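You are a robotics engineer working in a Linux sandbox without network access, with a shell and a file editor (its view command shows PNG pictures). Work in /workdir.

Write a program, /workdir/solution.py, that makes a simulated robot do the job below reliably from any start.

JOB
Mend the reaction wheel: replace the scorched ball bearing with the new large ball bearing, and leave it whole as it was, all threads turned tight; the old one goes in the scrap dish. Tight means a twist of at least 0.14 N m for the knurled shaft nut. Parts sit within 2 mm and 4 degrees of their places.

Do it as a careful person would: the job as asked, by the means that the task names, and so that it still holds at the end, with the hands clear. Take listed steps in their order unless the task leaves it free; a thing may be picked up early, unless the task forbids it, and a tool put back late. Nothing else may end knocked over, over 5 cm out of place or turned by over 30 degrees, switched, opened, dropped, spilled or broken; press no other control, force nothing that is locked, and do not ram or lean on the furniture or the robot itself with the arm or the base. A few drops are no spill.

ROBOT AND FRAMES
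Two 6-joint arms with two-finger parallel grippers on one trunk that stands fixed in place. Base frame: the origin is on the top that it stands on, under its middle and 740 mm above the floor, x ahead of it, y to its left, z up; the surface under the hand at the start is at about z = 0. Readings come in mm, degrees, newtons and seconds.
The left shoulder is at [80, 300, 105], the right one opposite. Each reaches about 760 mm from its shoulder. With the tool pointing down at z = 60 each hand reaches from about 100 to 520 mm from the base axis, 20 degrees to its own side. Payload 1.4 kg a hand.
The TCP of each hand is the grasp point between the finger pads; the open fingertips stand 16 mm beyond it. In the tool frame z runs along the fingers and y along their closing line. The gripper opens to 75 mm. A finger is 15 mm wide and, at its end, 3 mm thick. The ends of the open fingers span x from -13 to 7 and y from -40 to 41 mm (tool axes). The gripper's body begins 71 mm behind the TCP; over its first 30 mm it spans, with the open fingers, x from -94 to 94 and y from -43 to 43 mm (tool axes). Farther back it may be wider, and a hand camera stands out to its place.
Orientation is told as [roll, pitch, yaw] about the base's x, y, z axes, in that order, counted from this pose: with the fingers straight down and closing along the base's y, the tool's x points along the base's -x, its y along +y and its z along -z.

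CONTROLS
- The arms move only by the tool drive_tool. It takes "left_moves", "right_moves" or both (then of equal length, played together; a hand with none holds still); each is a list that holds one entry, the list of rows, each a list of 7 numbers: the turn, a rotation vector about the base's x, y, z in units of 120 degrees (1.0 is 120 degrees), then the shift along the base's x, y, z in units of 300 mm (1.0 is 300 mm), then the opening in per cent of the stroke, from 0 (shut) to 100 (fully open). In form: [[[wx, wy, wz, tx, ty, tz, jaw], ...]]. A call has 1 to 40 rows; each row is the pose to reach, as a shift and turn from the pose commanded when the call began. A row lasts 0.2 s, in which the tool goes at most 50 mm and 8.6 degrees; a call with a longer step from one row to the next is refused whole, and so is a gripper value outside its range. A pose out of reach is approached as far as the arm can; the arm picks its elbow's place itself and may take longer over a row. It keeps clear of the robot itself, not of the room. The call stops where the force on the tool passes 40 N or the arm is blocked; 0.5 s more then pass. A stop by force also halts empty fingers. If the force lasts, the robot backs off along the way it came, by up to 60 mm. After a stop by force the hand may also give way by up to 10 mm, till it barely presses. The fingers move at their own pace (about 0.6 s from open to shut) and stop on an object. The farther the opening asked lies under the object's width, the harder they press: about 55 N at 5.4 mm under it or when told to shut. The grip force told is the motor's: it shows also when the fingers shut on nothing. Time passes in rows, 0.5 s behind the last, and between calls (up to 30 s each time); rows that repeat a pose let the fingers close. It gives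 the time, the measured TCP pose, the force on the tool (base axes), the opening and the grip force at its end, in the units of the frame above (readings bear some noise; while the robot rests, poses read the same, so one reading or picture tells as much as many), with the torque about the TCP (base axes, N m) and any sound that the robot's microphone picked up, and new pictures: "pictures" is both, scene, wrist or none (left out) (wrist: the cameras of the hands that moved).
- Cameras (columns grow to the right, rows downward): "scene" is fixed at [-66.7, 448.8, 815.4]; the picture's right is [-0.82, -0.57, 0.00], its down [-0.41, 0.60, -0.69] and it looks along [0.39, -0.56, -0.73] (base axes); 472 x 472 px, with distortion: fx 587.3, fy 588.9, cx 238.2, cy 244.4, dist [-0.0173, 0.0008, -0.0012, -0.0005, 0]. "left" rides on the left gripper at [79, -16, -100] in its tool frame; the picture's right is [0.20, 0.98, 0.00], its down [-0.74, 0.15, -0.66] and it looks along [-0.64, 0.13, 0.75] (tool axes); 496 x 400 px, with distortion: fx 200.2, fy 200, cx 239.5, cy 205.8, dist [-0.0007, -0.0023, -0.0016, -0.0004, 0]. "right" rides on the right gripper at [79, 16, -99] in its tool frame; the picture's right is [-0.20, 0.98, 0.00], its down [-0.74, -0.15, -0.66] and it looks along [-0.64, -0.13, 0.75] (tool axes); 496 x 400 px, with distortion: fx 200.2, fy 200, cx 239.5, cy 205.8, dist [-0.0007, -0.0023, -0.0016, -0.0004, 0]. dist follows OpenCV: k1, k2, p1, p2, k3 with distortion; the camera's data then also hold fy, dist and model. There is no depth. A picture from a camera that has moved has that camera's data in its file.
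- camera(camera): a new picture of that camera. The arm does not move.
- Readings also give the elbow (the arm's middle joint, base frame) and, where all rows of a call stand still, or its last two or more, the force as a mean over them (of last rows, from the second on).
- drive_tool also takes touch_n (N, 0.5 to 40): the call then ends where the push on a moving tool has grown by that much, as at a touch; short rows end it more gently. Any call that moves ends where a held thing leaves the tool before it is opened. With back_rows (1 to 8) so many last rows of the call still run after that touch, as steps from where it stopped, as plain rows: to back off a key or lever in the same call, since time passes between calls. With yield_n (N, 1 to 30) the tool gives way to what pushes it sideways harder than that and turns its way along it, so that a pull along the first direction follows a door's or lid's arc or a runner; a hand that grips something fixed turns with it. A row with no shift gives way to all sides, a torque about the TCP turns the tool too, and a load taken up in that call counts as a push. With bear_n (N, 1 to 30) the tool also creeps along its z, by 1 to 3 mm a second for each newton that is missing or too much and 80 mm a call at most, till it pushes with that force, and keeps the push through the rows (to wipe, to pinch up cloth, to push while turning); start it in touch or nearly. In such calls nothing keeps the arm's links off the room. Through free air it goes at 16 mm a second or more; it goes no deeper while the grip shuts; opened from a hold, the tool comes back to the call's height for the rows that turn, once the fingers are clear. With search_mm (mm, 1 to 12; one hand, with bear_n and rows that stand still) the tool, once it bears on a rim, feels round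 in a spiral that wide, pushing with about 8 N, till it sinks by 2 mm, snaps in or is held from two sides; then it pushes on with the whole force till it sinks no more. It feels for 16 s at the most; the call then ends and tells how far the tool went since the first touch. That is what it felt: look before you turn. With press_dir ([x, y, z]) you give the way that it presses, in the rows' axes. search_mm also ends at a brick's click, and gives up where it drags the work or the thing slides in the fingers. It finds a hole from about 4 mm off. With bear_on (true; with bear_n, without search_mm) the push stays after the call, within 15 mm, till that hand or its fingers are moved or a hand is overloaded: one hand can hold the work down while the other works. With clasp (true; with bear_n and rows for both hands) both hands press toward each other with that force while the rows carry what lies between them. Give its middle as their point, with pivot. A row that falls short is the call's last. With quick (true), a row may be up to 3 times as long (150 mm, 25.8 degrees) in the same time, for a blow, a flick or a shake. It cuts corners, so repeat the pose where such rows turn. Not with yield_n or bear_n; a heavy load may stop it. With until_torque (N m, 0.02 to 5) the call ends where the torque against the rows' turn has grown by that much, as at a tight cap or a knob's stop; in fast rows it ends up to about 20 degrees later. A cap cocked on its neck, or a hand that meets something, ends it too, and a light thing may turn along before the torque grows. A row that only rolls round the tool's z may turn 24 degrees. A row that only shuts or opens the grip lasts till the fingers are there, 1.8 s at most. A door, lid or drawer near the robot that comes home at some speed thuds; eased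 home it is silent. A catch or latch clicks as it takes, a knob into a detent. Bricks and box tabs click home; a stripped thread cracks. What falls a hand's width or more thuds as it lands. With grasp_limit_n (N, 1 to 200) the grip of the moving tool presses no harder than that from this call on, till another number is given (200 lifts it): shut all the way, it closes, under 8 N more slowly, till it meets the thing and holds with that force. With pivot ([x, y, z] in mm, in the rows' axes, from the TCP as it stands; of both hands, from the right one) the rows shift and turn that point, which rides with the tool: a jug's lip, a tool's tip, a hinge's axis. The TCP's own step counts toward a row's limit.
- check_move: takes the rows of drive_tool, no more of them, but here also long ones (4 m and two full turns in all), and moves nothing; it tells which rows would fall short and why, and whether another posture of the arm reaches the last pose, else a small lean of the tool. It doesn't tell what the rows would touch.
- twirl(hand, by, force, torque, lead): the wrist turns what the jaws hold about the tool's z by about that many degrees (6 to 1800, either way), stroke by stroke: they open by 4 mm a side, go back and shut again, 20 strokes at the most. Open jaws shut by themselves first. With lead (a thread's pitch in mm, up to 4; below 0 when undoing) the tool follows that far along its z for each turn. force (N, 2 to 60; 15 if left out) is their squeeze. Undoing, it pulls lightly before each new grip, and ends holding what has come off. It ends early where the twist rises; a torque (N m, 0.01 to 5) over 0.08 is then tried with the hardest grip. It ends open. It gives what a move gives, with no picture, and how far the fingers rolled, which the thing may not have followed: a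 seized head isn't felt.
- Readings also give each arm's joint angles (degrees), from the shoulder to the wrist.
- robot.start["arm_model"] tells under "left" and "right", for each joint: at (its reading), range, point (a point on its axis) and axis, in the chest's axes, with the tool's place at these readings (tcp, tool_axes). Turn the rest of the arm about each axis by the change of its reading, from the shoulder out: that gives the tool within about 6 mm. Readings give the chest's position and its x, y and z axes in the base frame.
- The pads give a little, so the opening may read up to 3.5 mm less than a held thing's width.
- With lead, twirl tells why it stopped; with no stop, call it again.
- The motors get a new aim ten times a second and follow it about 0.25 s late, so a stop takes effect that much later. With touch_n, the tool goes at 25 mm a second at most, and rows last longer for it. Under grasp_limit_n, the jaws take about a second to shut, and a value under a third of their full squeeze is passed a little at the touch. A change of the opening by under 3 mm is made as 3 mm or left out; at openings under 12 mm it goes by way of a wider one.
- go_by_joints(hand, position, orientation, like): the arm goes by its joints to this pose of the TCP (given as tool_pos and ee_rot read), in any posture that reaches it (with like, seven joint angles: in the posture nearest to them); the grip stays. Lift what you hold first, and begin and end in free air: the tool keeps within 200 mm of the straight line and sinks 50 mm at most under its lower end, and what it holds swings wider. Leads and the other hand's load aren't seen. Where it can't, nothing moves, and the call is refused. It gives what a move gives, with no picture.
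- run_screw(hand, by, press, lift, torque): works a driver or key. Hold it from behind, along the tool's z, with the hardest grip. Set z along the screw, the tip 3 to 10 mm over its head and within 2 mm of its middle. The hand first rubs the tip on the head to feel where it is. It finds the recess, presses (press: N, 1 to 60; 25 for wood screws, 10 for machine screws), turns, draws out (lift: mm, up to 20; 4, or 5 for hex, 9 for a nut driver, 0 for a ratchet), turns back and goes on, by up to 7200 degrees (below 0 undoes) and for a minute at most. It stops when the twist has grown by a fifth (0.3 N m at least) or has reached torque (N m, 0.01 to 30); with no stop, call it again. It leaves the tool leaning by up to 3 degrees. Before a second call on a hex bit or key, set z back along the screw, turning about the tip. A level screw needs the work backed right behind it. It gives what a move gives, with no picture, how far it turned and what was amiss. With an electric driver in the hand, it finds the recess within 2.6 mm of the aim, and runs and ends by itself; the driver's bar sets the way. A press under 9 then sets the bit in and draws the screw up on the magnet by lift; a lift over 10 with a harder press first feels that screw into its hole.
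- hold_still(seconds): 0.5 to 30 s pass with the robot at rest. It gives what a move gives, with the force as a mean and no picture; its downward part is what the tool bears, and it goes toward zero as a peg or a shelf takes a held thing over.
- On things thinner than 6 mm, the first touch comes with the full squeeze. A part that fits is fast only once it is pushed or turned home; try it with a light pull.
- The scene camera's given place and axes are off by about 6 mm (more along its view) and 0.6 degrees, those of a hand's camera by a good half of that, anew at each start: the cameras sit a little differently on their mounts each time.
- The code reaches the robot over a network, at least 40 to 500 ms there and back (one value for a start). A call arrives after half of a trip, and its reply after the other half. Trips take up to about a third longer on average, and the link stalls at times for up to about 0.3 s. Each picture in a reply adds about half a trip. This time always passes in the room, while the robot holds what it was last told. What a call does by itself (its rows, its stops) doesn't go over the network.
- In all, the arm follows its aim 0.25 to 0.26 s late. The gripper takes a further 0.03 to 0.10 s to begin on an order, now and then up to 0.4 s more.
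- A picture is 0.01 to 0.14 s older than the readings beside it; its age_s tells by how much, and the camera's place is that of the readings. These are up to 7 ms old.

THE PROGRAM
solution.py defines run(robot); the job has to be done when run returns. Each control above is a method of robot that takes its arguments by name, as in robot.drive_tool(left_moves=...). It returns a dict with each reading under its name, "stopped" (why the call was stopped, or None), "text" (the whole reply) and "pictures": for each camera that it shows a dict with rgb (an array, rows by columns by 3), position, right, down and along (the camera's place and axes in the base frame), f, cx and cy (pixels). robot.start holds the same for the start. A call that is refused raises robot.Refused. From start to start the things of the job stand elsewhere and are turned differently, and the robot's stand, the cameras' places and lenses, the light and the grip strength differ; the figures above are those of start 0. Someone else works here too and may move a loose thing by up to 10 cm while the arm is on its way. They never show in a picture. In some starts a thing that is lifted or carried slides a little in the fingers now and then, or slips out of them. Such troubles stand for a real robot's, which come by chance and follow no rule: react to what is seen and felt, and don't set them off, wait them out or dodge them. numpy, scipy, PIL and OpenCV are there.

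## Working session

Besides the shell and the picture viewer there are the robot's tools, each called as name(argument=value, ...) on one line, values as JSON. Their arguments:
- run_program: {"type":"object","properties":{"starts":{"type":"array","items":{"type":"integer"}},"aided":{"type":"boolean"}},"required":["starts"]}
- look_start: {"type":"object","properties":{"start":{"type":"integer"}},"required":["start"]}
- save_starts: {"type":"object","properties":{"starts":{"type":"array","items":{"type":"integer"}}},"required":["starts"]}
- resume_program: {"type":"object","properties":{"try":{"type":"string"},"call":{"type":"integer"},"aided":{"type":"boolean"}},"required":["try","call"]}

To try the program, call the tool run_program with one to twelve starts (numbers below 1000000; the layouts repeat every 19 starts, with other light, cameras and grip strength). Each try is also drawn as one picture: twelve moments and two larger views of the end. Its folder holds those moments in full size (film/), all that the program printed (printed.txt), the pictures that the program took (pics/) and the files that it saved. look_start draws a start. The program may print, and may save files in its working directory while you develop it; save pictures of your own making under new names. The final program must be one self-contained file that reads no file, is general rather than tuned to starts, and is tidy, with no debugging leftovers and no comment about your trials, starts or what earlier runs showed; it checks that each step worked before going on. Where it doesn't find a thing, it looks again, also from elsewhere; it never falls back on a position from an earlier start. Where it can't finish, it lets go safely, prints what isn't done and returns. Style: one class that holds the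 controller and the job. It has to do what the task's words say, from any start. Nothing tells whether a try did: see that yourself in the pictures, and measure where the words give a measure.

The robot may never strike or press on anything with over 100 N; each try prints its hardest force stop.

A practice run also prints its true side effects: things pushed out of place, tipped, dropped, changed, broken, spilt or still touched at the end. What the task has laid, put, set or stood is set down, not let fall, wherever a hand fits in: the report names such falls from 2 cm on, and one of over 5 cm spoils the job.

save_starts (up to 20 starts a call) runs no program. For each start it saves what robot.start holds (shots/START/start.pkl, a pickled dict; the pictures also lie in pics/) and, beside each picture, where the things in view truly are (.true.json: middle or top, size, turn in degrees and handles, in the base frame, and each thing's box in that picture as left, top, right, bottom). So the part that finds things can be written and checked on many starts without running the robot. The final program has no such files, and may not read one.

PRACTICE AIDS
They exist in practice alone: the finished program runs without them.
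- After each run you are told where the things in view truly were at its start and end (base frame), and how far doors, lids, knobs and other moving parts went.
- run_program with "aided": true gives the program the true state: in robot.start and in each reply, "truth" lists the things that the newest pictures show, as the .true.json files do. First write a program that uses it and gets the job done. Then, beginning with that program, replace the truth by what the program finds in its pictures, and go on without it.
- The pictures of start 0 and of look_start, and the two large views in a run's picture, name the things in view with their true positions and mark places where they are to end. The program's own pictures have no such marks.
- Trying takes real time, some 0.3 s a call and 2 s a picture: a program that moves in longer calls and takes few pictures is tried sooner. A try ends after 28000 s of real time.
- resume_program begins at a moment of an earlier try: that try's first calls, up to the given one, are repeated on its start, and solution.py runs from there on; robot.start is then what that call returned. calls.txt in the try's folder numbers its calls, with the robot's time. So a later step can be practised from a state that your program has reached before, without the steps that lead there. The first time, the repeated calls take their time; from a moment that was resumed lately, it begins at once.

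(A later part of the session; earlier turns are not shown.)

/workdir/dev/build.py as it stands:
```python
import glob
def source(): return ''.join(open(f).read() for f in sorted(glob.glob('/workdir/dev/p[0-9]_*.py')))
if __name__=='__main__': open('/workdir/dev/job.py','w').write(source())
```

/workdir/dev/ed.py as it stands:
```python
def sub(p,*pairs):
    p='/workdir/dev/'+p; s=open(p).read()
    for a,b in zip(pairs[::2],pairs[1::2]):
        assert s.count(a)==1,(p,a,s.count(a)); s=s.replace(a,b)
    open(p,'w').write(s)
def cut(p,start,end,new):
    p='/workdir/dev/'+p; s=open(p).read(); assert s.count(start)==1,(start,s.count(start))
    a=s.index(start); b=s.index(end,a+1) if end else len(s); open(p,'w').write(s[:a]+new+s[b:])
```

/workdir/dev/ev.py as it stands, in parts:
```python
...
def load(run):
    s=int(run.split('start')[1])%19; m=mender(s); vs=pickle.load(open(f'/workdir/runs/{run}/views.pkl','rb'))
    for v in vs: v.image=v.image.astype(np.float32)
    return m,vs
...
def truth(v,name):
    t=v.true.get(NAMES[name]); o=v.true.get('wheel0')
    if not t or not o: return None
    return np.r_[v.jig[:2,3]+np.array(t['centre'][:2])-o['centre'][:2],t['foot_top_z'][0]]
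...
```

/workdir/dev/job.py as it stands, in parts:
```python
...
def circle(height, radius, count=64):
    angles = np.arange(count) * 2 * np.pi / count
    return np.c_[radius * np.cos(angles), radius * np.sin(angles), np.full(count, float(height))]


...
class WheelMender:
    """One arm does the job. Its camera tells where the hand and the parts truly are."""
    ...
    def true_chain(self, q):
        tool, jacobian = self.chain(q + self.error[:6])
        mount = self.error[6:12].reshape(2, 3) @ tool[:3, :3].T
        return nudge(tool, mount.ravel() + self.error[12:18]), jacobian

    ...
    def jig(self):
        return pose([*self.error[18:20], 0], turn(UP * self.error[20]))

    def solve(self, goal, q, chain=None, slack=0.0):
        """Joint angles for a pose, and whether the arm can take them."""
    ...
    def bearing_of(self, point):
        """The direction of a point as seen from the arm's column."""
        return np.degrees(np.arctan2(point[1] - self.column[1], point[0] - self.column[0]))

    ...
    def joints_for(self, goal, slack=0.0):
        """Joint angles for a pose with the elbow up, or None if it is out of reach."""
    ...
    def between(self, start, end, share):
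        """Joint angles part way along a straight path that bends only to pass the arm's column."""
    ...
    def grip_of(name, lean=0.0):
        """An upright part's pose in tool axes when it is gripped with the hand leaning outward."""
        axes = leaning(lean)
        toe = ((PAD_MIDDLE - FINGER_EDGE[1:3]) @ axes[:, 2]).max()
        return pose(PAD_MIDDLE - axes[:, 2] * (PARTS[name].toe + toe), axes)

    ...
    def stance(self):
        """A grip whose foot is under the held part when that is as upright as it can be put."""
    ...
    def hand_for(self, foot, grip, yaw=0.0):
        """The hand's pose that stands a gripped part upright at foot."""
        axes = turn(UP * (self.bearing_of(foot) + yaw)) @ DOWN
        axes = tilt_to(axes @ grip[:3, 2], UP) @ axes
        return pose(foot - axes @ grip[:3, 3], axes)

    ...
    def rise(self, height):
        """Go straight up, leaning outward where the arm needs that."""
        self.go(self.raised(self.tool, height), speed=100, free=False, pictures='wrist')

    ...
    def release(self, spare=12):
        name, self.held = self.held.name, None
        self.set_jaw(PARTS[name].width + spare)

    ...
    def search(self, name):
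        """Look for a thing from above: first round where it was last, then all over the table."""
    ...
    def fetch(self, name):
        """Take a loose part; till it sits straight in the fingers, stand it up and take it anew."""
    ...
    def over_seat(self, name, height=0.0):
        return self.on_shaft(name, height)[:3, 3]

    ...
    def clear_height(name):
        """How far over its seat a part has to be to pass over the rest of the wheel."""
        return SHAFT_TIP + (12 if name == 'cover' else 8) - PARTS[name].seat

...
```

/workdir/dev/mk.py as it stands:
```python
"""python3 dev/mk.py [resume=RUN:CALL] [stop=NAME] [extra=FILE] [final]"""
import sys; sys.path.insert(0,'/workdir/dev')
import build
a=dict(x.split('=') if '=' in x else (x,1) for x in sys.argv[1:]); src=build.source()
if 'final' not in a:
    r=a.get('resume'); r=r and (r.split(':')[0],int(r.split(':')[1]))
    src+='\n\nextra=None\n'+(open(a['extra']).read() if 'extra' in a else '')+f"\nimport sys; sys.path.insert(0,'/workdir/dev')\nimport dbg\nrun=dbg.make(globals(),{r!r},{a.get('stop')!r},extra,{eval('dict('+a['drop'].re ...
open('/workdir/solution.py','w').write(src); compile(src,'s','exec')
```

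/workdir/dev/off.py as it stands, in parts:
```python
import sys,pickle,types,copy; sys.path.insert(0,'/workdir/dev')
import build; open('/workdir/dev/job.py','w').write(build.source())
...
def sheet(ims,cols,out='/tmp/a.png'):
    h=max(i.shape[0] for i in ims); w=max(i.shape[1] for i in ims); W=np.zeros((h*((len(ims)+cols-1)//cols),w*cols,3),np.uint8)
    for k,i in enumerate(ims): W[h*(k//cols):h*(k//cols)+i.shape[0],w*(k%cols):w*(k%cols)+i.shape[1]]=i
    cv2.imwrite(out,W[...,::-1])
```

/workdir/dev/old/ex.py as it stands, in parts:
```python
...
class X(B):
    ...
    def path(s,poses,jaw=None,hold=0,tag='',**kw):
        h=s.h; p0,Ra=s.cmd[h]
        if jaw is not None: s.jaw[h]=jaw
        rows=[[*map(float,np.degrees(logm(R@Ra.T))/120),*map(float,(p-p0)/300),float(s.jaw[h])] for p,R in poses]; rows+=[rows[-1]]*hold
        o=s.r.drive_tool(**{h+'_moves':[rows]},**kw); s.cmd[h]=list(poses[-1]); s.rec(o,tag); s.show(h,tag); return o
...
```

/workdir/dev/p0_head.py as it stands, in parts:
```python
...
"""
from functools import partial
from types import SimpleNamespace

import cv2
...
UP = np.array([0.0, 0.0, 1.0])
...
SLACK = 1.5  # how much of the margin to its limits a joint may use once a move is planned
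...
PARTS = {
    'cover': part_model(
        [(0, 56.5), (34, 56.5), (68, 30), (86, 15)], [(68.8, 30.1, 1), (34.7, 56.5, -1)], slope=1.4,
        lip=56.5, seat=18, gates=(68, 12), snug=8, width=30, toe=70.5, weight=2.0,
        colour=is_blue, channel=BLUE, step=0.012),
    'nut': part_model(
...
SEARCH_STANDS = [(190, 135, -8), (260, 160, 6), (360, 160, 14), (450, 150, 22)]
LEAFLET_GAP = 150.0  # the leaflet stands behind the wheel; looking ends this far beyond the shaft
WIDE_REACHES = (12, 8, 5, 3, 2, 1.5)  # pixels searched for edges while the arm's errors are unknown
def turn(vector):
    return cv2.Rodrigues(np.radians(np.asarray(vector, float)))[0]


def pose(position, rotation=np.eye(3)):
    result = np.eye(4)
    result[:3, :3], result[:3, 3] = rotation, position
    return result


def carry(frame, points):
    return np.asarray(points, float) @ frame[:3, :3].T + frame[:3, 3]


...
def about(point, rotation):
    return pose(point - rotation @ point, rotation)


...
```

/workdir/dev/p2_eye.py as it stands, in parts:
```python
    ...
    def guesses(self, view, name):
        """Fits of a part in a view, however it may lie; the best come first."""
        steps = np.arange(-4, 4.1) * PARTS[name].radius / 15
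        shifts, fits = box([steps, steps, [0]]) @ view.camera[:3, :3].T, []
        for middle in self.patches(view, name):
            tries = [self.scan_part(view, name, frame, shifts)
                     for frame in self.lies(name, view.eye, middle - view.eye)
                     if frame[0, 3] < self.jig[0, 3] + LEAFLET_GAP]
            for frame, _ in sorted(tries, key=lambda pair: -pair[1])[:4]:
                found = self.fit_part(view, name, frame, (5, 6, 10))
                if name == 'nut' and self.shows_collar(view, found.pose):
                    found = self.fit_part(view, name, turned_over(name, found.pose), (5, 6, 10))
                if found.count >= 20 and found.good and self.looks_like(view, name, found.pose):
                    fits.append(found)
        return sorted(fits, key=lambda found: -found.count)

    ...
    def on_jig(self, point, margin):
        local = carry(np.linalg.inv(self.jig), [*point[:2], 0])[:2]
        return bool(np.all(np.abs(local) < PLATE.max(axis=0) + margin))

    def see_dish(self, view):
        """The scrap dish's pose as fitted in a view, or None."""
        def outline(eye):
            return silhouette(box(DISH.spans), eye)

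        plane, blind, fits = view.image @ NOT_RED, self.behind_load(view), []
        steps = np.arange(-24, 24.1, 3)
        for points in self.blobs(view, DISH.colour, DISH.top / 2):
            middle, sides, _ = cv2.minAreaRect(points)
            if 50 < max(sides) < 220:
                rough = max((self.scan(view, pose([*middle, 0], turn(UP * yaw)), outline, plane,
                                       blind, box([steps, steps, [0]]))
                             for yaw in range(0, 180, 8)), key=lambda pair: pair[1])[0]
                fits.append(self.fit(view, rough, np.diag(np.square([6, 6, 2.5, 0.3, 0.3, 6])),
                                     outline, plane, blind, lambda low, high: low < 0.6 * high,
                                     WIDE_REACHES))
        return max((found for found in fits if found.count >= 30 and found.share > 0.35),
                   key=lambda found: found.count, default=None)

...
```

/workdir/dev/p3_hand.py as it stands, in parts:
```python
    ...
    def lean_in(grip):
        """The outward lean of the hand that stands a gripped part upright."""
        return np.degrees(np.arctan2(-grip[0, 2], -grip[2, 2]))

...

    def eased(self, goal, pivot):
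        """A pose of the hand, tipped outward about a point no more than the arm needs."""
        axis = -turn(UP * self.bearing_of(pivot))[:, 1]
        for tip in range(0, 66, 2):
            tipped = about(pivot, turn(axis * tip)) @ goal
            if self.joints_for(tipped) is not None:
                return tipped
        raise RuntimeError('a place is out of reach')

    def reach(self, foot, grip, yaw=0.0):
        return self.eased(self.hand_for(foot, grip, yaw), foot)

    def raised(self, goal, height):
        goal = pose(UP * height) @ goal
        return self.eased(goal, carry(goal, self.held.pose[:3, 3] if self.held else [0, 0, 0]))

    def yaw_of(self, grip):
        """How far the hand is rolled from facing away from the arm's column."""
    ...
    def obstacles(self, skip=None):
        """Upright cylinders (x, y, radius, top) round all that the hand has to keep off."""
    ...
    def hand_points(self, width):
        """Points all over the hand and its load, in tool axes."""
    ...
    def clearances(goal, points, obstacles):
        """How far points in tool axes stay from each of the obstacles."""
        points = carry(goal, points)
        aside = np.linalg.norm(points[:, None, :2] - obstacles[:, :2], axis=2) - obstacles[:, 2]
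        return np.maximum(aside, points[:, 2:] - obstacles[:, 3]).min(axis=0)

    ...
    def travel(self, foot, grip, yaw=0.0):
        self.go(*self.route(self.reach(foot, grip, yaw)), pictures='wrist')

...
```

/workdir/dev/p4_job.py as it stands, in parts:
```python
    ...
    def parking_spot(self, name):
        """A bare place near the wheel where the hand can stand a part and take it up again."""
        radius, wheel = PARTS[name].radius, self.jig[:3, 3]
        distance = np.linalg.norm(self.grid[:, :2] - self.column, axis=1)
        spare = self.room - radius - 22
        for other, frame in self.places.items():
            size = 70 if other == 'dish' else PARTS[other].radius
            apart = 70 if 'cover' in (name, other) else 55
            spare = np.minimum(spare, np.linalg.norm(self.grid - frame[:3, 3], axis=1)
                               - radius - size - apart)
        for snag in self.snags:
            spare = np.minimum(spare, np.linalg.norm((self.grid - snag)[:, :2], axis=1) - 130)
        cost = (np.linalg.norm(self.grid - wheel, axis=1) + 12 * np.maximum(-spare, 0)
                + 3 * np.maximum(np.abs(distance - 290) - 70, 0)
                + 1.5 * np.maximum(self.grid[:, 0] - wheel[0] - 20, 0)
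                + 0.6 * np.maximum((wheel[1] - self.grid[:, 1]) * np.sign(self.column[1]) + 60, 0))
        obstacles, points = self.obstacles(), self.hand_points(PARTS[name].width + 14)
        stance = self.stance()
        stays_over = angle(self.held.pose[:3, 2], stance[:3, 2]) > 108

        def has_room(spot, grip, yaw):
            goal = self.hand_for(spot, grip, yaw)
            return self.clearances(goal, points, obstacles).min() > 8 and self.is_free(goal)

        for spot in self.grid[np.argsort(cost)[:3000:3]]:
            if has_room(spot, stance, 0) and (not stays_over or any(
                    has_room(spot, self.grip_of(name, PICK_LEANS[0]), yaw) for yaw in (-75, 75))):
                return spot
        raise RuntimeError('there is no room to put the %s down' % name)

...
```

```bash
cd /workdir/dev; cat > /tmp/e1.py <<'EOF'
import sys; sys.path.insert(0,'/workdir/dev')
from ed import *
cut('p3_hand.py','    def eased(','    def reach(','''    def eased(self, goal, pivot, leeway=0):
        """A pose of the hand, tipped about a point and shifted outward no more than the arm needs."""
        outward, sideways, _ = turn(UP * self.bearing_of(pivot)).T
        for shift, tip in sorted(product(range(0, leeway + 1, 20), range(0, 66, 2)), key=sum):
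            tipped = pose(outward * shift) @ about(pivot, turn(-sideways * tip)) @ goal
            if self.joints_for(tipped) is not None:
                return tipped
        raise RuntimeError('a place is out of reach')

''')
sub('p3_hand.py','''        goal = pose(UP * height) @ goal
        return self.eased(goal, carry(goal, self.held.pose[:3, 3] if self.held else [0, 0, 0]))
''','''        goal = pose(UP * height) @ goal
        pivot = carry(goal, self.held.pose[:3, 3] if self.held else [0, 0, 0])
        return self.eased(goal, pivot, 80)
''')
sub('p0_head.py','from functools import partial\n','from functools import partial\nfrom itertools import product\n',
"LEAFLET_GAP = 150.0  # the leaflet stands behind the wheel; looking ends this far beyond the shaft","LEAFLET_GAP = 150.0  # nothing that is nearer behind the shaft is taken for the leaflet's print")
sub('p2_eye.py','''                     if frame[0, 3] < self.jig[0, 3] + LEAFLET_GAP]
''','''                     if not self.on_leaflet(frame[:3, 3])]
''','''    def see_dish(self''','''    def on_leaflet(self, point):
        return point[0] > self.jig[0, 3] + LEAFLET_GAP and any(
            x < point[0] and abs(y - point[1]) < radius for x, y, radius, _ in self.wall)

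    def see_dish(self''')
EOF
python3 /tmp/e1.py
cat > mock.py <<'EOF'
"""kinematic test of planning with moved things: python3 mock.py RUN..."""
import sys,re,glob,json; sys.path.insert(0,'/workdir/dev')
from off import *
class Mock(WheelMender):
    def __init__(s,d): s.__dict__.update(copy.deepcopy(d)); s.worst=(99,''); s.bias*=0; s.truth={}; s.skip=None
    def call(s,c,**k): return {'text':''}
    def is_free(s,g):
        if s.joints_for(g) is None: return False
        P=carry(g,s.hand_points(45)); return np.linalg.norm(P[:,:2],axis=1).min()>45 and np.linalg.norm(P[:,:2]-s.column,axis=1).min()>55
    def go(s,*goals,jaw=None,**k):
        if jaw is not None: s.jaw=jaw
        if not s.held: s.width=s.jaw
        keep=s.places; s.places={**keep,**s.truth}
        if s.held: s.places.pop(s.held.name,None)
        ob=s.obstacles(s.skip); s.places=keep
        pts=s.hand_points(s.width)
        for g in goals:
            e=s.solve(g,s.q,slack=SLACK); e=e[0] if e[1] else s.joints_for(g,SLACK)
            if e is None: raise RuntimeError('go: out of reach')
            for sh in np.linspace(0,1,14)[1:]:
                T=s.true_chain(s.between(s.q,e,sh))[0]; c=s.clearances(T,pts,ob); i=c.argmin()
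                if c[i]<s.worst[0]: s.worst=(round(c[i]),(ob[i]-[*s.jig[:2,3],0,0]).round().tolist(),(T[:3,3]-s.jig[:3,3]).round().tolist(),bool(s.held))
            s.q=e
        return True
    def set_jaw(s,w,**k): s.jaw=w; s.width=max(w,PARTS[s.skip].width-1)
    def look(s): return None
    def gauge(s,*a): pass
    def note(s,v,n): s.places[n]=s.truth[n]; return True
    def fit_part(s,v,n,*a): return types.SimpleNamespace(good=True,pose=s.truth[n])
rng=np.random.default_rng(int(sys.argv[1]))
for run in sys.argv[2:]:
    log=open(f'/workdir/runs/{run}/log.txt').read()
    for text,name in [('fit the new bearing','new bearing'),('fit the flywheel','flywheel'),('tighten the nut','nut'),('fit the cover','cover')]:
        n=re.search('== '+text+r': checkpoint (\d+)',log)
        if not n: continue
        d=pickle.load(open(f'/workdir/runs/{run}/ck_{n.group(1)}.pkl','rb'))
        if name not in d['places']: continue
        k=0
        while k<8:
            m=Mock(d); a=rng.uniform(0,6.3); r=rng.uniform(40,100)*(k>0); T=pose([r*np.cos(a),r*np.sin(a),0])@m.places[name]
            ob=m.obstacles(name)
            if k and ((np.linalg.norm(ob[:,:2]-T[:2,3],axis=1)-ob[:,2]).min()<PARTS[name].radius+3 or m.on_jig(T[:3,3],PARTS[name].radius)): continue
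            k+=1; m.truth={name:T}; m.skip=name
            try:
                m.fetch(name); m.travel(m.over_seat(name,m.clear_height(name)),m.held.pose); r='ok'
            except RuntimeError as e: r='FAIL '+str(e)
            if r!='ok' or m.worst[0]<2: print(run,name,k,(T[:2,3]-m.jig[:2,3]).round(),'col',round(np.linalg.norm(T[:2,3]-m.column)),r,m.worst,m.held and round(m.lean_in(m.held.pose)),flush=True)
EOF
time python3 mock.py 0 026_start12 026_start0 026_start2 026_start4 026_start7
```

```text
026_start12 new bearing 1 [-137. -182.] col 352 FAIL the new bearing could not be stood upright (4, [-217.0, -131.0, 48.0, 85.0], [-137.0, -183.0, 15.0], False) None
026_start12 new bearing 5 [-229. -209.] col 385 FAIL the new bearing is out of reach (8, [-217.0, -131.0, 48.0, 85.0], [-137.0, -183.0, 53.0], False) None
026_start12 flywheel 4 [-43. 261.] col 147 ok (-6, [-158.0, 169.0, 62.0, 900.0], [-19.0, 120.0, 136.0], True) 0
026_start12 flywheel 5 [-53. 289.] col 159 ok (-15, [-158.0, 169.0, 62.0, 900.0], [0.0, 153.0, 136.0], True) 0
026_start12 flywheel 7 [-37. 258.] col 150 ok (-5, [-158.0, 169.0, 62.0, 900.0], [-17.0, 119.0, 136.0], True) 0
026_start12 flywheel 8 [-30. 272.] col 164 ok (-7, [-158.0, 169.0, 62.0, 900.0], [-8.0, 103.0, 136.0], True) 0
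026_start12 cover 2 [-28. 196.] col 133 ok (-37, [-158.0, 169.0, 62.0, 900.0], [-17.0, 122.0, 180.0], True) 0
026_start12 cover 4 [ 13. 198.] col 173 ok (-18, [-158.0, 169.0, 62.0, 900.0], [3.0, 137.0, 181.0], True) 0
026_start12 cover 8 [-35. 204.] col 128 ok (-33, [-158.0, 169.0, 62.0, 900.0], [-38.0, 202.0, 178.0], True) 0
026_start0 cover 2 [-66. 221.] col 136 ok (-41, [-202.0, 218.0, 62.0, 900.0], [-64.0, 155.0, 179.0], True) 0
026_start0 cover 4 [-65. 214.] col 137 ok (-33, [-202.0, 218.0, 62.0, 900.0], [-61.0, 151.0, 180.0], True) 0
026_start2 new bearing 3 [-187. -168.] col 442 ok (-11, [-173.0, -326.0, 62.0, 900.0], [-163.0, -168.0, 112.0], False) -1
026_start2 flywheel 8 [-30. 318.] col 149 ok (-10, [-172.0, 274.0, 62.0, 900.0], [-21.0, 221.0, 136.0], True) 0
026_start2 nut 2 [-174.   43.] col 231 FAIL the nut could not be stood upright (-12, [-232.0, -26.0, 28.0, 900.0], [-155.0, 35.0, 113.0], False) None
026_start2 nut 4 [-153.    4.] col 271 FAIL the nut could not be stood upright (-19, [0.0, -0.0, 47.0, 42.0], [-147.0, 6.0, 20.0], False) None
026_start2 nut 5 [-214.   49.] col 229 FAIL the nut is out of reach (18, [0.0, 0.0, 5.0, 76.0], [-1.0, -0.0, 102.0], False) None
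026_start2 nut 7 [-179.   51.] col 224 FAIL the nut could not be stood upright (-15, [-232.0, -26.0, 28.0, 900.0], [-151.0, 42.0, 113.0], False) None
026_start2 nut 8 [-156.   -3.] col 278 FAIL the nut could not be stood upright (-19, [0.0, -0.0, 47.0, 42.0], [-150.0, -1.0, 20.0], False) None
026_start2 cover 2 [-49. 160.] col 168 ok (-7, [-173.0, 274.0, 62.0, 900.0], [-62.0, 169.0, 169.0], True) -1
026_start2 cover 5 [-61. 171.] col 152 ok (-1, [-173.0, 274.0, 62.0, 900.0], [-74.0, 180.0, 157.0], True) -1
026_start2 cover 8 [ -6. 205.] col 181 ok (-18, [-173.0, 274.0, 62.0, 900.0], [-19.0, 209.0, 169.0], True) 0
026_start4 new bearing 2 [-281.  -54.] col 184 ok (-11, [-272.0, -184.0, 28.0, 900.0], [-240.0, -64.0, 111.0], True) 0
026_start4 new bearing 6 [-258.  -10.] col 134 ok (-37, [-212.0, 116.0, 62.0, 900.0], [-159.0, -7.0, 112.0], True) 0
026_start4 new bearing 7 [-261.  -72.] col 194 ok (-16, [-272.0, -184.0, 28.0, 900.0], [-240.0, -66.0, 112.0], False) 0
026_start4 new bearing 8 [-249.  -37.] col 158 ok (-10, [-212.0, 116.0, 62.0, 900.0], [-236.0, -45.0, 112.0], False) 0
026_start4 cover 5 [-36. 163.] col 183 ok (-15, [-213.0, 116.0, 62.0, 900.0], [-49.0, 160.0, 180.0], True) 0
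026_start7 nut 2 [-185.   -5.] col 223 FAIL the nut could not be stood upright (-10, [-234.0, -81.0, 28.0, 900.0], [-164.0, -3.0, 113.0], False) None
026_start7 nut 4 [-153.  -85.] col 304 FAIL the nut is out of reach (19, [0.0, 0.0, 5.0, 76.0], [-1.0, 1.0, 104.0], False) None
026_start7 nut 7 [-92.  96.] col 147 ok (-1, [-45.0, 48.0, 46.0, 12.0], [-94.0, 96.0, 26.0], False) 5
Still running in the background as job /tmp/bash_jobs.1000/ef6ab05453fe (pid 7153).
```

```bash
cd /workdir/dev; kill -- -$(cat /tmp/bash_jobs.1000/ef6ab05453fe/pid) 2>/dev/null; cat > /tmp/e1.py <<'EOF'
import sys; sys.path.insert(0,'/workdir/dev')
from ed import *
sub('p4_job.py','''                + 3 * np.maximum(np.abs(distance - 290) - 70, 0)
''','''                + 3 * np.maximum(np.abs(distance - 320) - 65, 0)
                + 3 * np.maximum(200 - np.linalg.norm(self.grid, axis=1), 0)
''')
EOF
python3 /tmp/e1.py
cat > /tmp/c6.py <<'EOF'
import sys,re; sys.path.insert(0,'/workdir/dev')
from off import *
import time
class Mock(WheelMender):
    def __init__(s,d): s.__dict__.update(copy.deepcopy(d))
    def is_free(s,g): return s.joints_for(g) is not None
ims=[]
for run in ['026_start0','026_start1','026_start2','026_start4','026_start7','026_start12','025_start14']:
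    log=open(f'/workdir/runs/{run}/log.txt').read()
    n=re.search(r'== take the cover off: checkpoint (\d+)',log).group(1)
    m=Mock(pickle.load(open(f'/workdir/runs/{run}/ck_{n}.pkl','rb'))); out=[]
    for name in ('cover','nut','flywheel'):
        m.held=types.SimpleNamespace(name=name,pose=m.grip_of(name,10 if name=='cover' else 0)); m.width=PARTS[name].width; del m.stack[name]
        t=time.time(); p=m.parking_spot(name); m.places[name]=pose(p); out.append(f'{name} {p[:2]} col {np.linalg.norm(p[:2]-m.column):.0f} {time.time()-t:.1f}s')
    print(run,m.jig[:2,3].round(),out)
    im=np.full((1100,650,3),255,np.uint8); P=lambda p:(int(p[0]+80),int(650-p[1]))
    for g,r in zip(m.grid,m.room):
        if r>0: cv2.rectangle(im,P(g),P(g+5),(210,240,210),-1)
    m.held=None
    for x,y,r,h in m.obstacles(): cv2.circle(im,P((x,y)),int(r),(0,0,0) if h<500 else (255,0,0),2)
    ims.append(cv2.resize(im,None,fx=.42,fy=.42,interpolation=cv2.INTER_AREA))
sheet(ims,4)
EOF
python3 /tmp/c6.py
```

```text
026_start0 [264.  84.] ['cover [310. 255.] col 254 0.0s', 'nut [380. 130.] col 362 0.0s', 'flywheel [280. 430.] col 256 0.0s']
026_start1 [160.  79.] ['cover [270. 235.] col 220 0.0s', 'nut [190. -60.] col 383 0.0s', 'flywheel [180. 525.] col 255 0.0s']
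026_start2 [231.  25.] ['cover [290. 195.] col 253 0.0s', 'nut [110.  45.] col 260 0.1s', 'flywheel [305. 370.] col 255 0.0s']
026_start4 [273. 185.] ['cover [310. 350.] col 255 0.0s', 'nut [265.  65.] col 312 0.0s', 'flywheel [220. 500.] col 256 0.0s']
026_start7 [235.  83.] ['cover [310. 250.] col 255 0.0s', 'nut [205. -45.] col 374 0.0s', 'flywheel [255. 465.] col 255 0.0s']
026_start12 [219. 134.] ['cover [275. 300.] col 215 0.0s', 'nut [215.  10.] col 329 0.0s', 'flywheel [240. 480.] col 254 0.0s']
025_start14 [236. 132.] ['cover [295. 395.] col 253 0.0s', 'nut [250. 260.] col 194 0.1s', 'flywheel [180. 525.] col 255 0.0s']
```

View /tmp/a.png

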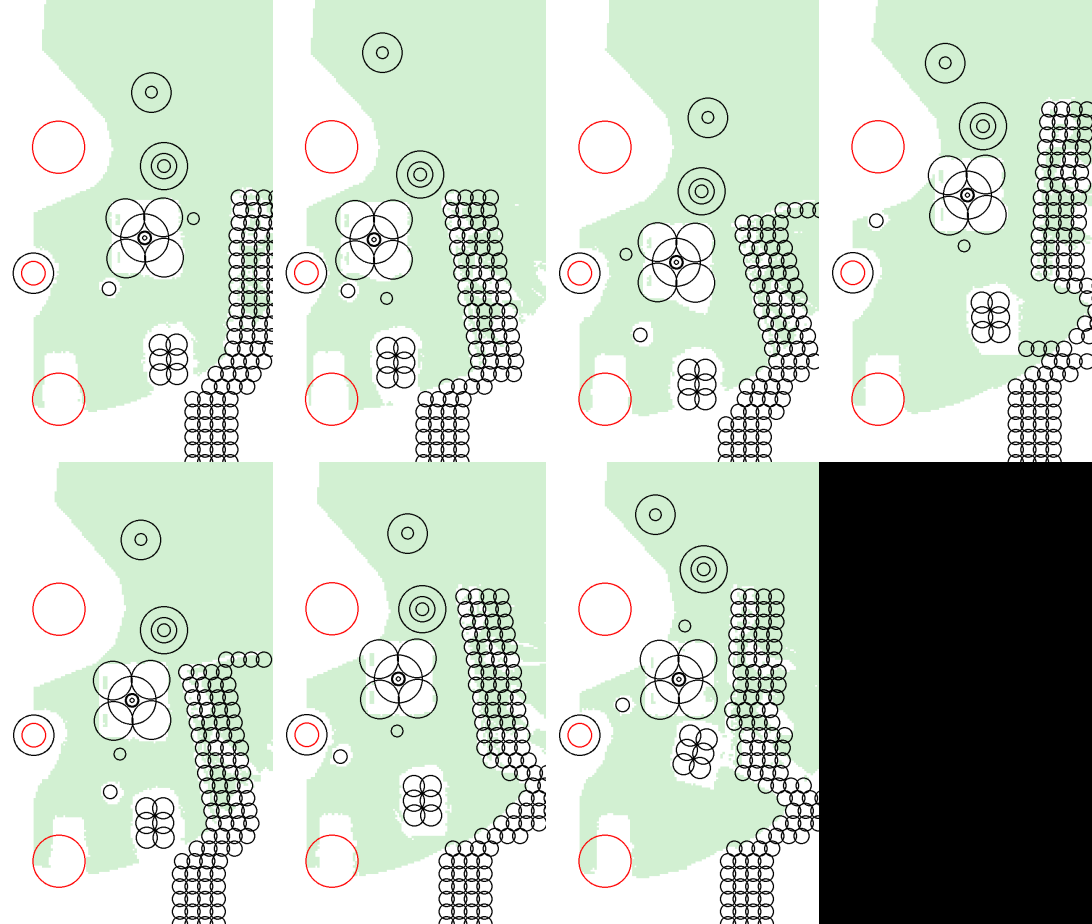

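```bash
cd /workdir/dev; cat > /tmp/e1.py <<'EOF'
import sys; sys.path.insert(0,'/workdir/dev')
from ed import *
cut('p4_job.py','        cost = (np.linalg.norm(self.grid - wheel','        obstacles, points = self.obstacles(), self.hand_points(PARTS[name].width + 14)','''        beyond = self.grid - wheel
        # Each excess is weighed: tight room, the arm's reach, the mast, the leaflet, the dish's side.
        excesses = [(12, -spare), (3, np.abs(distance - 330) - 75),
                    (3, 200 - np.linalg.norm(self.grid, axis=1)), (1.5, beyond[:, 0] - 20),
                    (radius / 80, 60 + beyond[:, 1] * self.inward)]
        cost = np.linalg.norm(beyond, axis=1) + sum(weight * np.maximum(excess, 0)
                                                    for weight, excess in excesses)
''')
EOF
python3 /tmp/e1.py; python3 /tmp/c6.py
```

```text
026_start0 [264.  84.] ['cover [310. 255.] col 254 0.0s', 'nut [265. -45.] col 401 0.0s', 'flywheel [280. 430.] col 256 0.0s']
026_start1 [160.  79.] ['cover [270. 235.] col 220 0.0s', 'nut [190. -60.] col 383 0.0s', 'flywheel [180. 525.] col 255 0.0s']
026_start2 [231.  25.] ['cover [290. 195.] col 253 0.0s', 'nut [ 210. -100.] col 427 0.0s', 'flywheel [305. 370.] col 255 0.0s']
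026_start4 [273. 185.] ['cover [310. 350.] col 255 0.0s', 'nut [275.  60.] col 322 0.0s', 'flywheel [220. 500.] col 256 0.0s']
026_start7 [235.  83.] ['cover [310. 250.] col 255 0.0s', 'nut [205. -45.] col 374 0.0s', 'flywheel [255. 465.] col 255 0.0s']
026_start12 [219. 134.] ['cover [275. 300.] col 215 0.0s', 'nut [220.   5.] col 336 0.0s', 'flywheel [240. 480.] col 254 0.0s']
025_start14 [236. 132.] ['cover [295. 395.] col 253 0.0s', 'nut [250. 260.] col 194 0.1s', 'flywheel [180. 525.] col 255 0.0s']
```

```bash
cd /workdir/dev; cat > ex_move.py <<'EOF'
_set_down=WheelMender.set_down
def _moved_down(s):
    name=s.held.name; done=s.__dict__.setdefault('moved',[])
    if name in done: return _set_down(s)
    done.append(name); part=PARTS[name]; spot=s.parking_spot(name); stance=s.stance()
    ob=s.obstacles(); pts=s.hand_points(part.width+14); c=[]
    wall=np.array(s.wall)
    for r in (60,80,100):
        for p in spot+circle(0,r,24):
            if (np.linalg.norm(ob[:,:2]-p[:2],axis=1)-ob[:,2]).min()>part.radius+8 and not s.on_jig(p,part.radius+6):
                key={'robot':min(np.linalg.norm(p[:2]-s.column)-20,np.linalg.norm(p[:2])),'crowd':np.sort(np.linalg.norm(ob[:,:2]-p[:2],axis=1)-ob[:,2]+1000*(ob[:,3]<50))[0]}[MODE]
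                c.append((key,p))
    for _,p in sorted(c,key=lambda x:x[0]):
        for yaw in (0,-40,40,-80,80):
            g=s.hand_for(p,stance,yaw)
            if s.clearances(g,pts,ob).min()>3 and s.is_free(g) and s.is_free(s.reach(p+UP*16,stance,yaw)): break
        else: continue
        print('## moving',name,(spot-s.jig[:3,3])[:2].round(),'->',(p-s.jig[:3,3])[:2].round(),'yaw',yaw,'col %.0f mast %.0f'%(np.linalg.norm(p[:2]-s.column),np.linalg.norm(p[:2])))
        s.travel(p+UP*16,stance,yaw); s.look()
        s.go(s.reach(p,stance,yaw),speed=30,free=False,push=-part.weight-1)
        s.places[name]=pose(p); s.release(); s.rise(part.top-part.toe+16); s.__dict__.setdefault('fake',{})[name]=pose(spot); return
    _set_down(s)
WheelMender.set_down=_moved_down
_fetch=WheelMender.fetch
def _fetch2(s,name):
    if name in getattr(s,'fake',{}): s.places[name]=s.fake.pop(name)
    _fetch(s,name)
WheelMender.fetch=_fetch2
EOF
(echo "MODE='robot'"; cat ex_move.py) > /tmp/ex.py; python3 mk.py extra=/tmp/ex.py
```

```text
(no output)
```

run_program(starts=[12,1,14,2], aided=true)

```text
start 12: the program ran to its end; ended at 454 s after 235 calls; force stops 0; side effects: none; picture: runs/027_start12/film.png
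truly, at the start (base frame, mm): large ball bearing middle [78.0, -52.0, 5.0], turned -161.0 degrees; wheel cover middle [220.0, 130.0, 61.0], turned -90.0 degrees; scrap dish inside top [270.0, -160.0, 4.0], turned -90.0 degrees; scrap dish middle [270.0, -160.0, 11.0], turned -90.0 degrees; leaflet middle [489.0, 147.0, 133.0], turned -82.0 degrees
truly, at the end (base frame, mm): wheel cover middle [220.0, 130.0, 61.0], turned -109.0 degrees; metal wrist band middle [147.0, -670.0, 30.0], turned -90.0 degrees; leaflet middle [489.0, 147.0, 133.0], turned -82.0 degrees; scrap dish middle [270.0, -160.0, 11.0], turned -90.0 degrees; wrist band tester test button middle [297.0, -785.0, 83.0], slid to -0.0 (shut 0.0, open 5.0); metal wrist band middle [147.0, -812.0, 30.0], turned -60.0 degrees
truly, parts that move: wrist band tester test button slides from 0 (shut) to 5 (open) mm: -0 at the start, -0 to -0 on the way, -0 at the end
## moving cover [ 57. 168.] -> [-23. 168.] yaw -80 col 135 mast 358
## moving nut [   2. -128.] -> [ -98. -128.] yaw 0 col 301 mast 120
## moving flywheel [ 22. 348.] -> [-48. 277.] yaw 80 col 154 mast 443
The wheel is mended.
   TRUTH large bal [0 0] z26 tilt0 | wheel cov [0 0] z18 tilt0 | scrap dis [50 -290] z0 tilt0 | flywheel [0 0] z27 tilt0 | small bal [0 0] z54 tilt0 | knurled s [0 0] z65 tilt0 | scorched  [50 -291] z4 tilt0

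start 1: the program ran to its end; ended at 441 s after 215 calls; force stops 0; side effects: none; picture: runs/027_start1/film.png
truly, at the start (base frame, mm): large ball bearing middle [108.0, -43.0, 5.0], turned 98.0 degrees; wheel cover middle [170.0, 80.0, 61.0], turned -90.0 degrees; scrap dish inside top [220.0, -210.0, 4.0], turned -90.0 degrees; scrap dish middle [220.0, -210.0, 11.0], turned -90.0 degrees; leaflet middle [474.0, -15.0, 133.0], turned -78.0 degrees
truly, at the end (base frame, mm): wheel cover middle [170.0, 80.0, 61.0], turned -111.0 degrees; scorched ball bearing middle [221.0, -212.0, 9.0], turned -96.0 degrees; scrap dish inside top [220.0, -210.0, 4.0], turned -90.0 degrees; scrap dish middle [220.0, -210.0, 11.0], turned -90.0 degrees; leaflet middle [474.0, -15.0, 133.0], turned -78.0 degrees; metal wrist band middle [97.0, -720.0, 30.0], turned -90.0 degrees; wrist band tester test button middle [247.0, -835.0, 83.0], slid to -0.0 (shut 0.0, open 5.0)
truly, parts that move: wrist band tester test button slides from 0 (shut) to 5 (open) mm: -0 at the start, -0 to -0 on the way, -0 at the end
## moving cover [111. 156.] -> [ 11. 156.] yaw -80 col 128 mast 290
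## moving nut [  32. -139.] -> [ -65. -165.] yaw 0 col 387 mast 127
## moving flywheel [ 23. 446.] -> [ -3. 350.] yaw 40 col 159 mast 455
The wheel is mended.
   TRUTH large bal [0 0] z26 tilt0 | wheel cov [0 0] z18 tilt0 | scrap dis [50 -290] z0 tilt0 | flywheel [0 0] z27 tilt0 | small bal [0 0] z54 tilt0 | knurled s [0 0] z65 tilt0 | scorched  [51 -292] z4 tilt0

start 14: the program ran to its end; ended at 508 s after 218 calls; force stops 0; side effects: none; picture: runs/027_start14/film.png
truly, at the start (base frame, mm): large ball bearing middle [86.0, 70.0, 5.0], turned 171.0 degrees; wheel cover middle [220.0, 130.0, 61.0], turned -90.0 degrees; scrap dish inside top [257.0, -41.0, 4.0], turned -104.0 degrees; leaflet middle [438.0, 131.0, 133.0], turned -93.0 degrees; scrap dish middle [257.0, -41.0, 11.0], turned -104.0 degrees
truly, at the end (base frame, mm): wheel cover middle [220.0, 130.0, 61.0], turned -114.0 degrees; scorched ball bearing middle [256.0, -41.0, 9.0], turned -104.0 degrees; scrap dish inside top [257.0, -41.0, 4.0], turned -104.0 degrees; leaflet middle [438.0, 131.0, 133.0], turned -93.0 degrees; scrap dish middle [257.0, -41.0, 11.0], turned -104.0 degrees; metal wrist band middle [147.0, -670.0, 30.0], turned -90.0 degrees; wrist band tester test button middle [297.0, -785.0, 83.0], slid to -0.0 (shut 0.0, open 5.0); metal wrist band middle [147.0, -812.0, 30.0], turned -60.0 degrees
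truly, parts that move: wrist band tester test button slides from 0 (shut) to 5 (open) mm: -0 at the start, -0 to -0 on the way, -0 at the end
## moving cover [ 59. 263.] -> [-38. 237.] yaw -80 col 155 mast 419
## moving nut [ 19. 370.] -> [-68. 320.] yaw 40 col 185 mast 480
Trying again, as the flywheel slipped out of the fingers.
== recover: checkpoint 73 t=182 bias
   TRUTH large bal [-134 -60] z0 tilt0 | wheel cov [-37 235] z0 tilt0 | scrap dis [37 -171] z0 tilt0 | flywheel [0 0] z26 tilt1 | small bal [0 0] z54 tilt3 | knurled s [-67 316] z0 tilt0
## moving flywheel [ 13. 404.] -> [ -2. 346.] yaw 0 col 248 mast 532
The wheel is mended.
   TRUTH large bal [0 0] z26 tilt0 | wheel cov [0 0] z18 tilt0 | scrap dis [37 -171] z0 tilt0 | flywheel [0 0] z27 tilt0 | small bal [0 0] z54 tilt1 | knurled s [0 0] z65 tilt0 | scorched  [36 -171] z4 tilt0

start 2: the program ran to its end; ended at 530 s after 235 calls; force stops 0; side effects: none; picture: runs/027_start2/film.png
truly, at the start (base frame, mm): large ball bearing middle [137.0, -141.0, 5.0], turned -111.0 degrees; wheel cover middle [220.0, 30.0, 61.0], turned -90.0 degrees; scrap dish inside top [270.0, -260.0, 4.0], turned -90.0 degrees; scrap dish middle [270.0, -260.0, 11.0], turned -90.0 degrees; leaflet middle [510.0, -56.0, 133.0], turned -74.0 degrees
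truly, at the end (base frame, mm): wheel cover middle [220.0, 30.0, 61.0], turned -110.0 degrees; scorched ball bearing middle [269.0, -261.0, 9.0], turned -101.0 degrees; scrap dish inside top [270.0, -260.0, 4.0], turned -90.0 degrees; scrap dish middle [270.0, -260.0, 11.0], turned -90.0 degrees; leaflet middle [510.0, -56.0, 133.0], turned -74.0 degrees; metal wrist band middle [147.0, -770.0, 30.0], turned -90.0 degrees; wrist band tester test button middle [297.0, -885.0, 83.0], slid to -0.0 (shut 0.0, open 5.0)
truly, parts that move: wrist band tester test button slides from 0 (shut) to 5 (open) mm: -0 at the start, -0 to -0 on the way, -0 at the end
## inspect new bearing 6-12 at [-0 1] est - true [-83 -171 5] tilt 0
## inspect new bearing 14-20 at [-83 -175] est [-87 -173 6] tilt 1 true [-83 -171 5] tilt 0
## moving cover [ 60. 170.] -> [-27. 220.] yaw -80 col 153 mast 318
## moving nut [ -11. -135.] -> [-108. -109.] yaw 0 col 389 mast 149
## moving flywheel [ 19. 445.] -> [-52. 374.] yaw -80 col 155 mast 438
The wheel is mended.
   TRUTH large bal [0 0] z26 tilt0 | wheel cov [0 0] z18 tilt0 | scrap dis [50 -290] z0 tilt0 | flywheel [0 0] z27 tilt0 | small bal [0 0] z54 tilt0 | knurled s [0 0] z65 tilt0 | scorched  [49 -291] z4 tilt0
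```

```bash
cd /workdir/dev; (echo "MODE='crowd'"; cat ex_move.py) > /tmp/ex.py; python3 mk.py extra=/tmp/ex.py
```

```text
(no output)
```

run_program(starts=[7,14,11,9], aided=true)

```text
start 7: the program ran to its end; ended at 458 s after 218 calls; force stops 0; side effects: none; picture: runs/028_start7/film.png
truly, at the start (base frame, mm): large ball bearing middle [165.0, -135.0, 5.0], turned 97.0 degrees; wheel cover middle [220.0, 80.0, 61.0], turned -90.0 degrees; scrap dish inside top [270.0, -210.0, 4.0], turned -90.0 degrees; scrap dish middle [270.0, -210.0, 11.0], turned -90.0 degrees; leaflet middle [470.0, -38.0, 133.0], turned -79.0 degrees
truly, at the end (base frame, mm): wheel cover middle [220.0, 80.0, 61.0], turned -80.0 degrees; scorched ball bearing middle [270.0, -211.0, 9.0], turned -104.0 degrees; scrap dish inside top [269.0, -211.0, 4.0], turned -90.0 degrees; leaflet middle [470.0, -38.0, 133.0], turned -79.0 degrees; metal wrist band middle [147.0, -720.0, 30.0], turned -90.0 degrees; scrap dish middle [269.0, -211.0, 11.0], turned -90.0 degrees; wrist band tester test button middle [297.0, -835.0, 83.0], slid to -0.0 (shut 0.0, open 5.0); metal wrist band middle [147.0, -862.0, 30.0], turned -60.0 degrees
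truly, parts that move: wrist band tester test button slides from 0 (shut) to 5 (open) mm: -0 at the start, -0 to -0 on the way, -0 at the end
## moving cover [ 76. 169.] -> [134. 153.] yaw 40 col 315 mast 436
## moving nut [  -0. -127.] -> [  96. -101.] yaw -40 col 419 mast 332
## moving flywheel [ 20. 383.] -> [-51. 312.] yaw -80 col 156 mast 435
The wheel is mended.
   TRUTH large bal [0 0] z26 tilt0 | wheel cov [0 0] z18 tilt0 | scrap dis [49 -291] z0 tilt0 | flywheel [0 0] z27 tilt0 | small bal [0 0] z54 tilt0 | knurled s [0 0] z65 tilt0 | scorched  [50 -291] z4 tilt0

start 14: the program ran to its end; ended at 521 s after 233 calls; force stops 0; side effects: none; picture: runs/028_start14/film.png
truly, at the start (base frame, mm): large ball bearing middle [86.0, 70.0, 5.0], turned 171.0 degrees; wheel cover middle [220.0, 130.0, 61.0], turned -90.0 degrees; scrap dish inside top [257.0, -41.0, 4.0], turned -104.0 degrees; leaflet middle [438.0, 131.0, 133.0], turned -93.0 degrees; scrap dish middle [257.0, -41.0, 11.0], turned -104.0 degrees
truly, at the end (base frame, mm): wheel cover middle [220.0, 130.0, 61.0], turned -95.0 degrees; scorched ball bearing middle [257.0, -40.0, 9.0], turned -105.0 degrees; scrap dish inside top [257.0, -41.0, 4.0], turned -104.0 degrees; leaflet middle [438.0, 131.0, 133.0], turned -93.0 degrees; scrap dish middle [257.0, -41.0, 11.0], turned -104.0 degrees; metal wrist band middle [147.0, -670.0, 30.0], turned -90.0 degrees; wrist band tester test button middle [297.0, -785.0, 83.0], slid to -0.0 (shut 0.0, open 5.0); metal wrist band middle [147.0, -812.0, 30.0], turned -60.0 degrees
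truly, parts that move: wrist band tester test button slides from 0 (shut) to 5 (open) mm: -0 at the start, -0 to -0 on the way, -0 at the end
## moving cover [ 58. 262.] -> [144. 312.] yaw 0 col 353 mast 586
## moving nut [ 37. 133.] -> [-49. 183.] yaw -80 col 129 mast 367
## moving flywheel [-23. 367.] -> [ 35. 352.] yaw 0 col 282 mast 556
## inspect cover 200-212 at [57 262] est [140 313 46] tilt 2 true [144 311 43] tilt 0
The wheel is mended.
   TRUTH large bal [0 0] z26 tilt0 | wheel cov [0 0] z18 tilt0 | scrap dis [37 -171] z0 tilt0 | flywheel [0 0] z27 tilt0 | small bal [0 0] z54 tilt0 | knurled s [0 0] z65 tilt0 | scorched  [37 -170] z4 tilt0

start 11: the program ran to its end; ended at 498 s after 241 calls; force stops 0; side effects: none; picture: runs/028_start11/film.png
truly, at the start (base frame, mm): large ball bearing middle [73.0, 106.0, 5.0], turned 106.0 degrees; wheel cover middle [270.0, 180.0, 61.0], turned -90.0 degrees; scrap dish inside top [247.0, -61.0, 4.0], turned -8.0 degrees; leaflet middle [555.0, 79.0, 133.0], turned -95.0 degrees; scrap dish middle [247.0, -61.0, 11.0], turned -8.0 degrees
truly, at the end (base frame, mm): wheel cover middle [270.0, 180.0, 61.0], turned -109.0 degrees; scorched ball bearing middle [245.0, -61.0, 9.0], turned -121.0 degrees; scrap dish inside top [246.0, -61.0, 4.0], turned -8.0 degrees; metal wrist band middle [197.0, -620.0, 30.0], turned -90.0 degrees; scrap dish middle [246.0, -61.0, 11.0], turned -8.0 degrees; leaflet middle [555.0, 79.0, 133.0], turned -95.0 degrees; wrist band tester test button middle [347.0, -735.0, 83.0], slid to -0.0 (shut 0.0, open 5.0); metal wrist band middle [197.0, -762.0, 30.0], turned -60.0 degrees
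truly, parts that move: wrist band tester test button slides from 0 (shut) to 5 (open) mm: -0 at the start, -0 to -0 on the way, -0 at the end
## moving cover [ 32. 166.] -> [-68. 166.] yaw -80 col 157 mast 404
## moving nut [ -87. -117.] -> [-184. -142.] yaw 40 col 268 mast 99
## moving flywheel [107. 154.] -> [194. 204.] yaw 0 col 419 mast 606
Trying again, as the old bearing slipped out of the fingers.
== recover: checkpoint 87 t=197 bias
   TRUTH large bal [-197 -74] z0 tilt0 | wheel cov [-66 162] z0 tilt0 | scrap dis [-23 -241] z0 tilt0 | flywheel [196 205] z0 tilt0 | small bal [196 204] z27 tilt0 | knurled s [-181 -138] z0 tilt0 | scorched  [0 0] z37 tilt0
The wheel is mended.
   TRUTH large bal [0 0] z26 tilt0 | wheel cov [0 0] z18 tilt0 | scrap dis [-24 -241] z0 tilt0 | flywheel [0 0] z27 tilt0 | small bal [0 0] z54 tilt0 | knurled s [0 0] z65 tilt0 | scorched  [-25 -241] z4 tilt0

start 9: the program ran to its end; ended at 501 s after 253 calls; force stops 0; side effects: none; picture: runs/028_start9/film.png
truly, at the start (base frame, mm): large ball bearing middle [212.0, -89.0, 5.0], turned -63.0 degrees; wheel cover middle [170.0, 80.0, 61.0], turned -90.0 degrees; scrap dish inside top [220.0, -210.0, 4.0], turned -90.0 degrees; scrap dish middle [220.0, -210.0, 11.0], turned -90.0 degrees; leaflet middle [395.0, -40.0, 133.0], turned -84.0 degrees
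truly, at the end (base frame, mm): wheel cover middle [170.0, 80.0, 61.0], turned -90.0 degrees; scorched ball bearing middle [222.0, -213.0, 9.0], turned -100.0 degrees; scrap dish inside top [220.0, -210.0, 4.0], turned -90.0 degrees; leaflet middle [363.0, -147.0, 133.0], turned -84.0 degrees; scrap dish middle [220.0, -210.0, 11.0], turned -90.0 degrees; metal wrist band middle [97.0, -720.0, 30.0], turned -90.0 degrees; wrist band tester test button middle [247.0, -835.0, 83.0], slid to -0.0 (shut 0.0, open 5.0); metal wrist band middle [97.0, -862.0, 30.0], turned -60.0 degrees
truly, parts that move: wrist band tester test button slides from 0 (shut) to 5 (open) mm: -0 at the start, -0 to -0 on the way, -0 at the end
Trying again, as the cover slipped out of the fingers.
== recover: checkpoint 12 t=26 bias 
   TRUTH large bal [42 -169] z0 tilt0 | wheel cov [0 0] z19 tilt0 | scrap dis [50 -290] z0 tilt0
## moving cover [133. 169.] -> [193. 169.] yaw 0 col 314 mast 447
## moving nut [ -31. -131.] -> [ -91. -131.] yaw 0 col 351 mast 99
## moving flywheel [ 19. 435.] -> [ -6. 338.] yaw 40 col 161 mast 451
Trying again, as the old bearing slipped out of the fingers.
== recover: checkpoint 107 t=199 bia
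   TRUTH large bal [42 -169] z0 tilt0 | wheel cov [193 172] z0 tilt0 | scrap dis [50 -290] z0 tilt0 | flywheel [-7 338] z0 tilt0 | small bal [-7 338] z27 tilt0 | knurled s [-91 -130] z0 tilt0 | scorched  [0 0] z52 tilt0
## hold nut yaw 0 lean -5
## inspect cover 218-230 at [134 170] est [192 172 42] tilt 2 true [193 172 43] tilt 0
The wheel is mended.
   TRUTH large bal [0 0] z26 tilt0 | wheel cov [0 0] z18 tilt0 | scrap dis [50 -290] z0 tilt0 | flywheel [0 0] z27 tilt0 | small bal [0 0] z54 tilt0 | knurled s [0 0] z65 tilt0 | scorched  [52 -293] z4 tilt0
```

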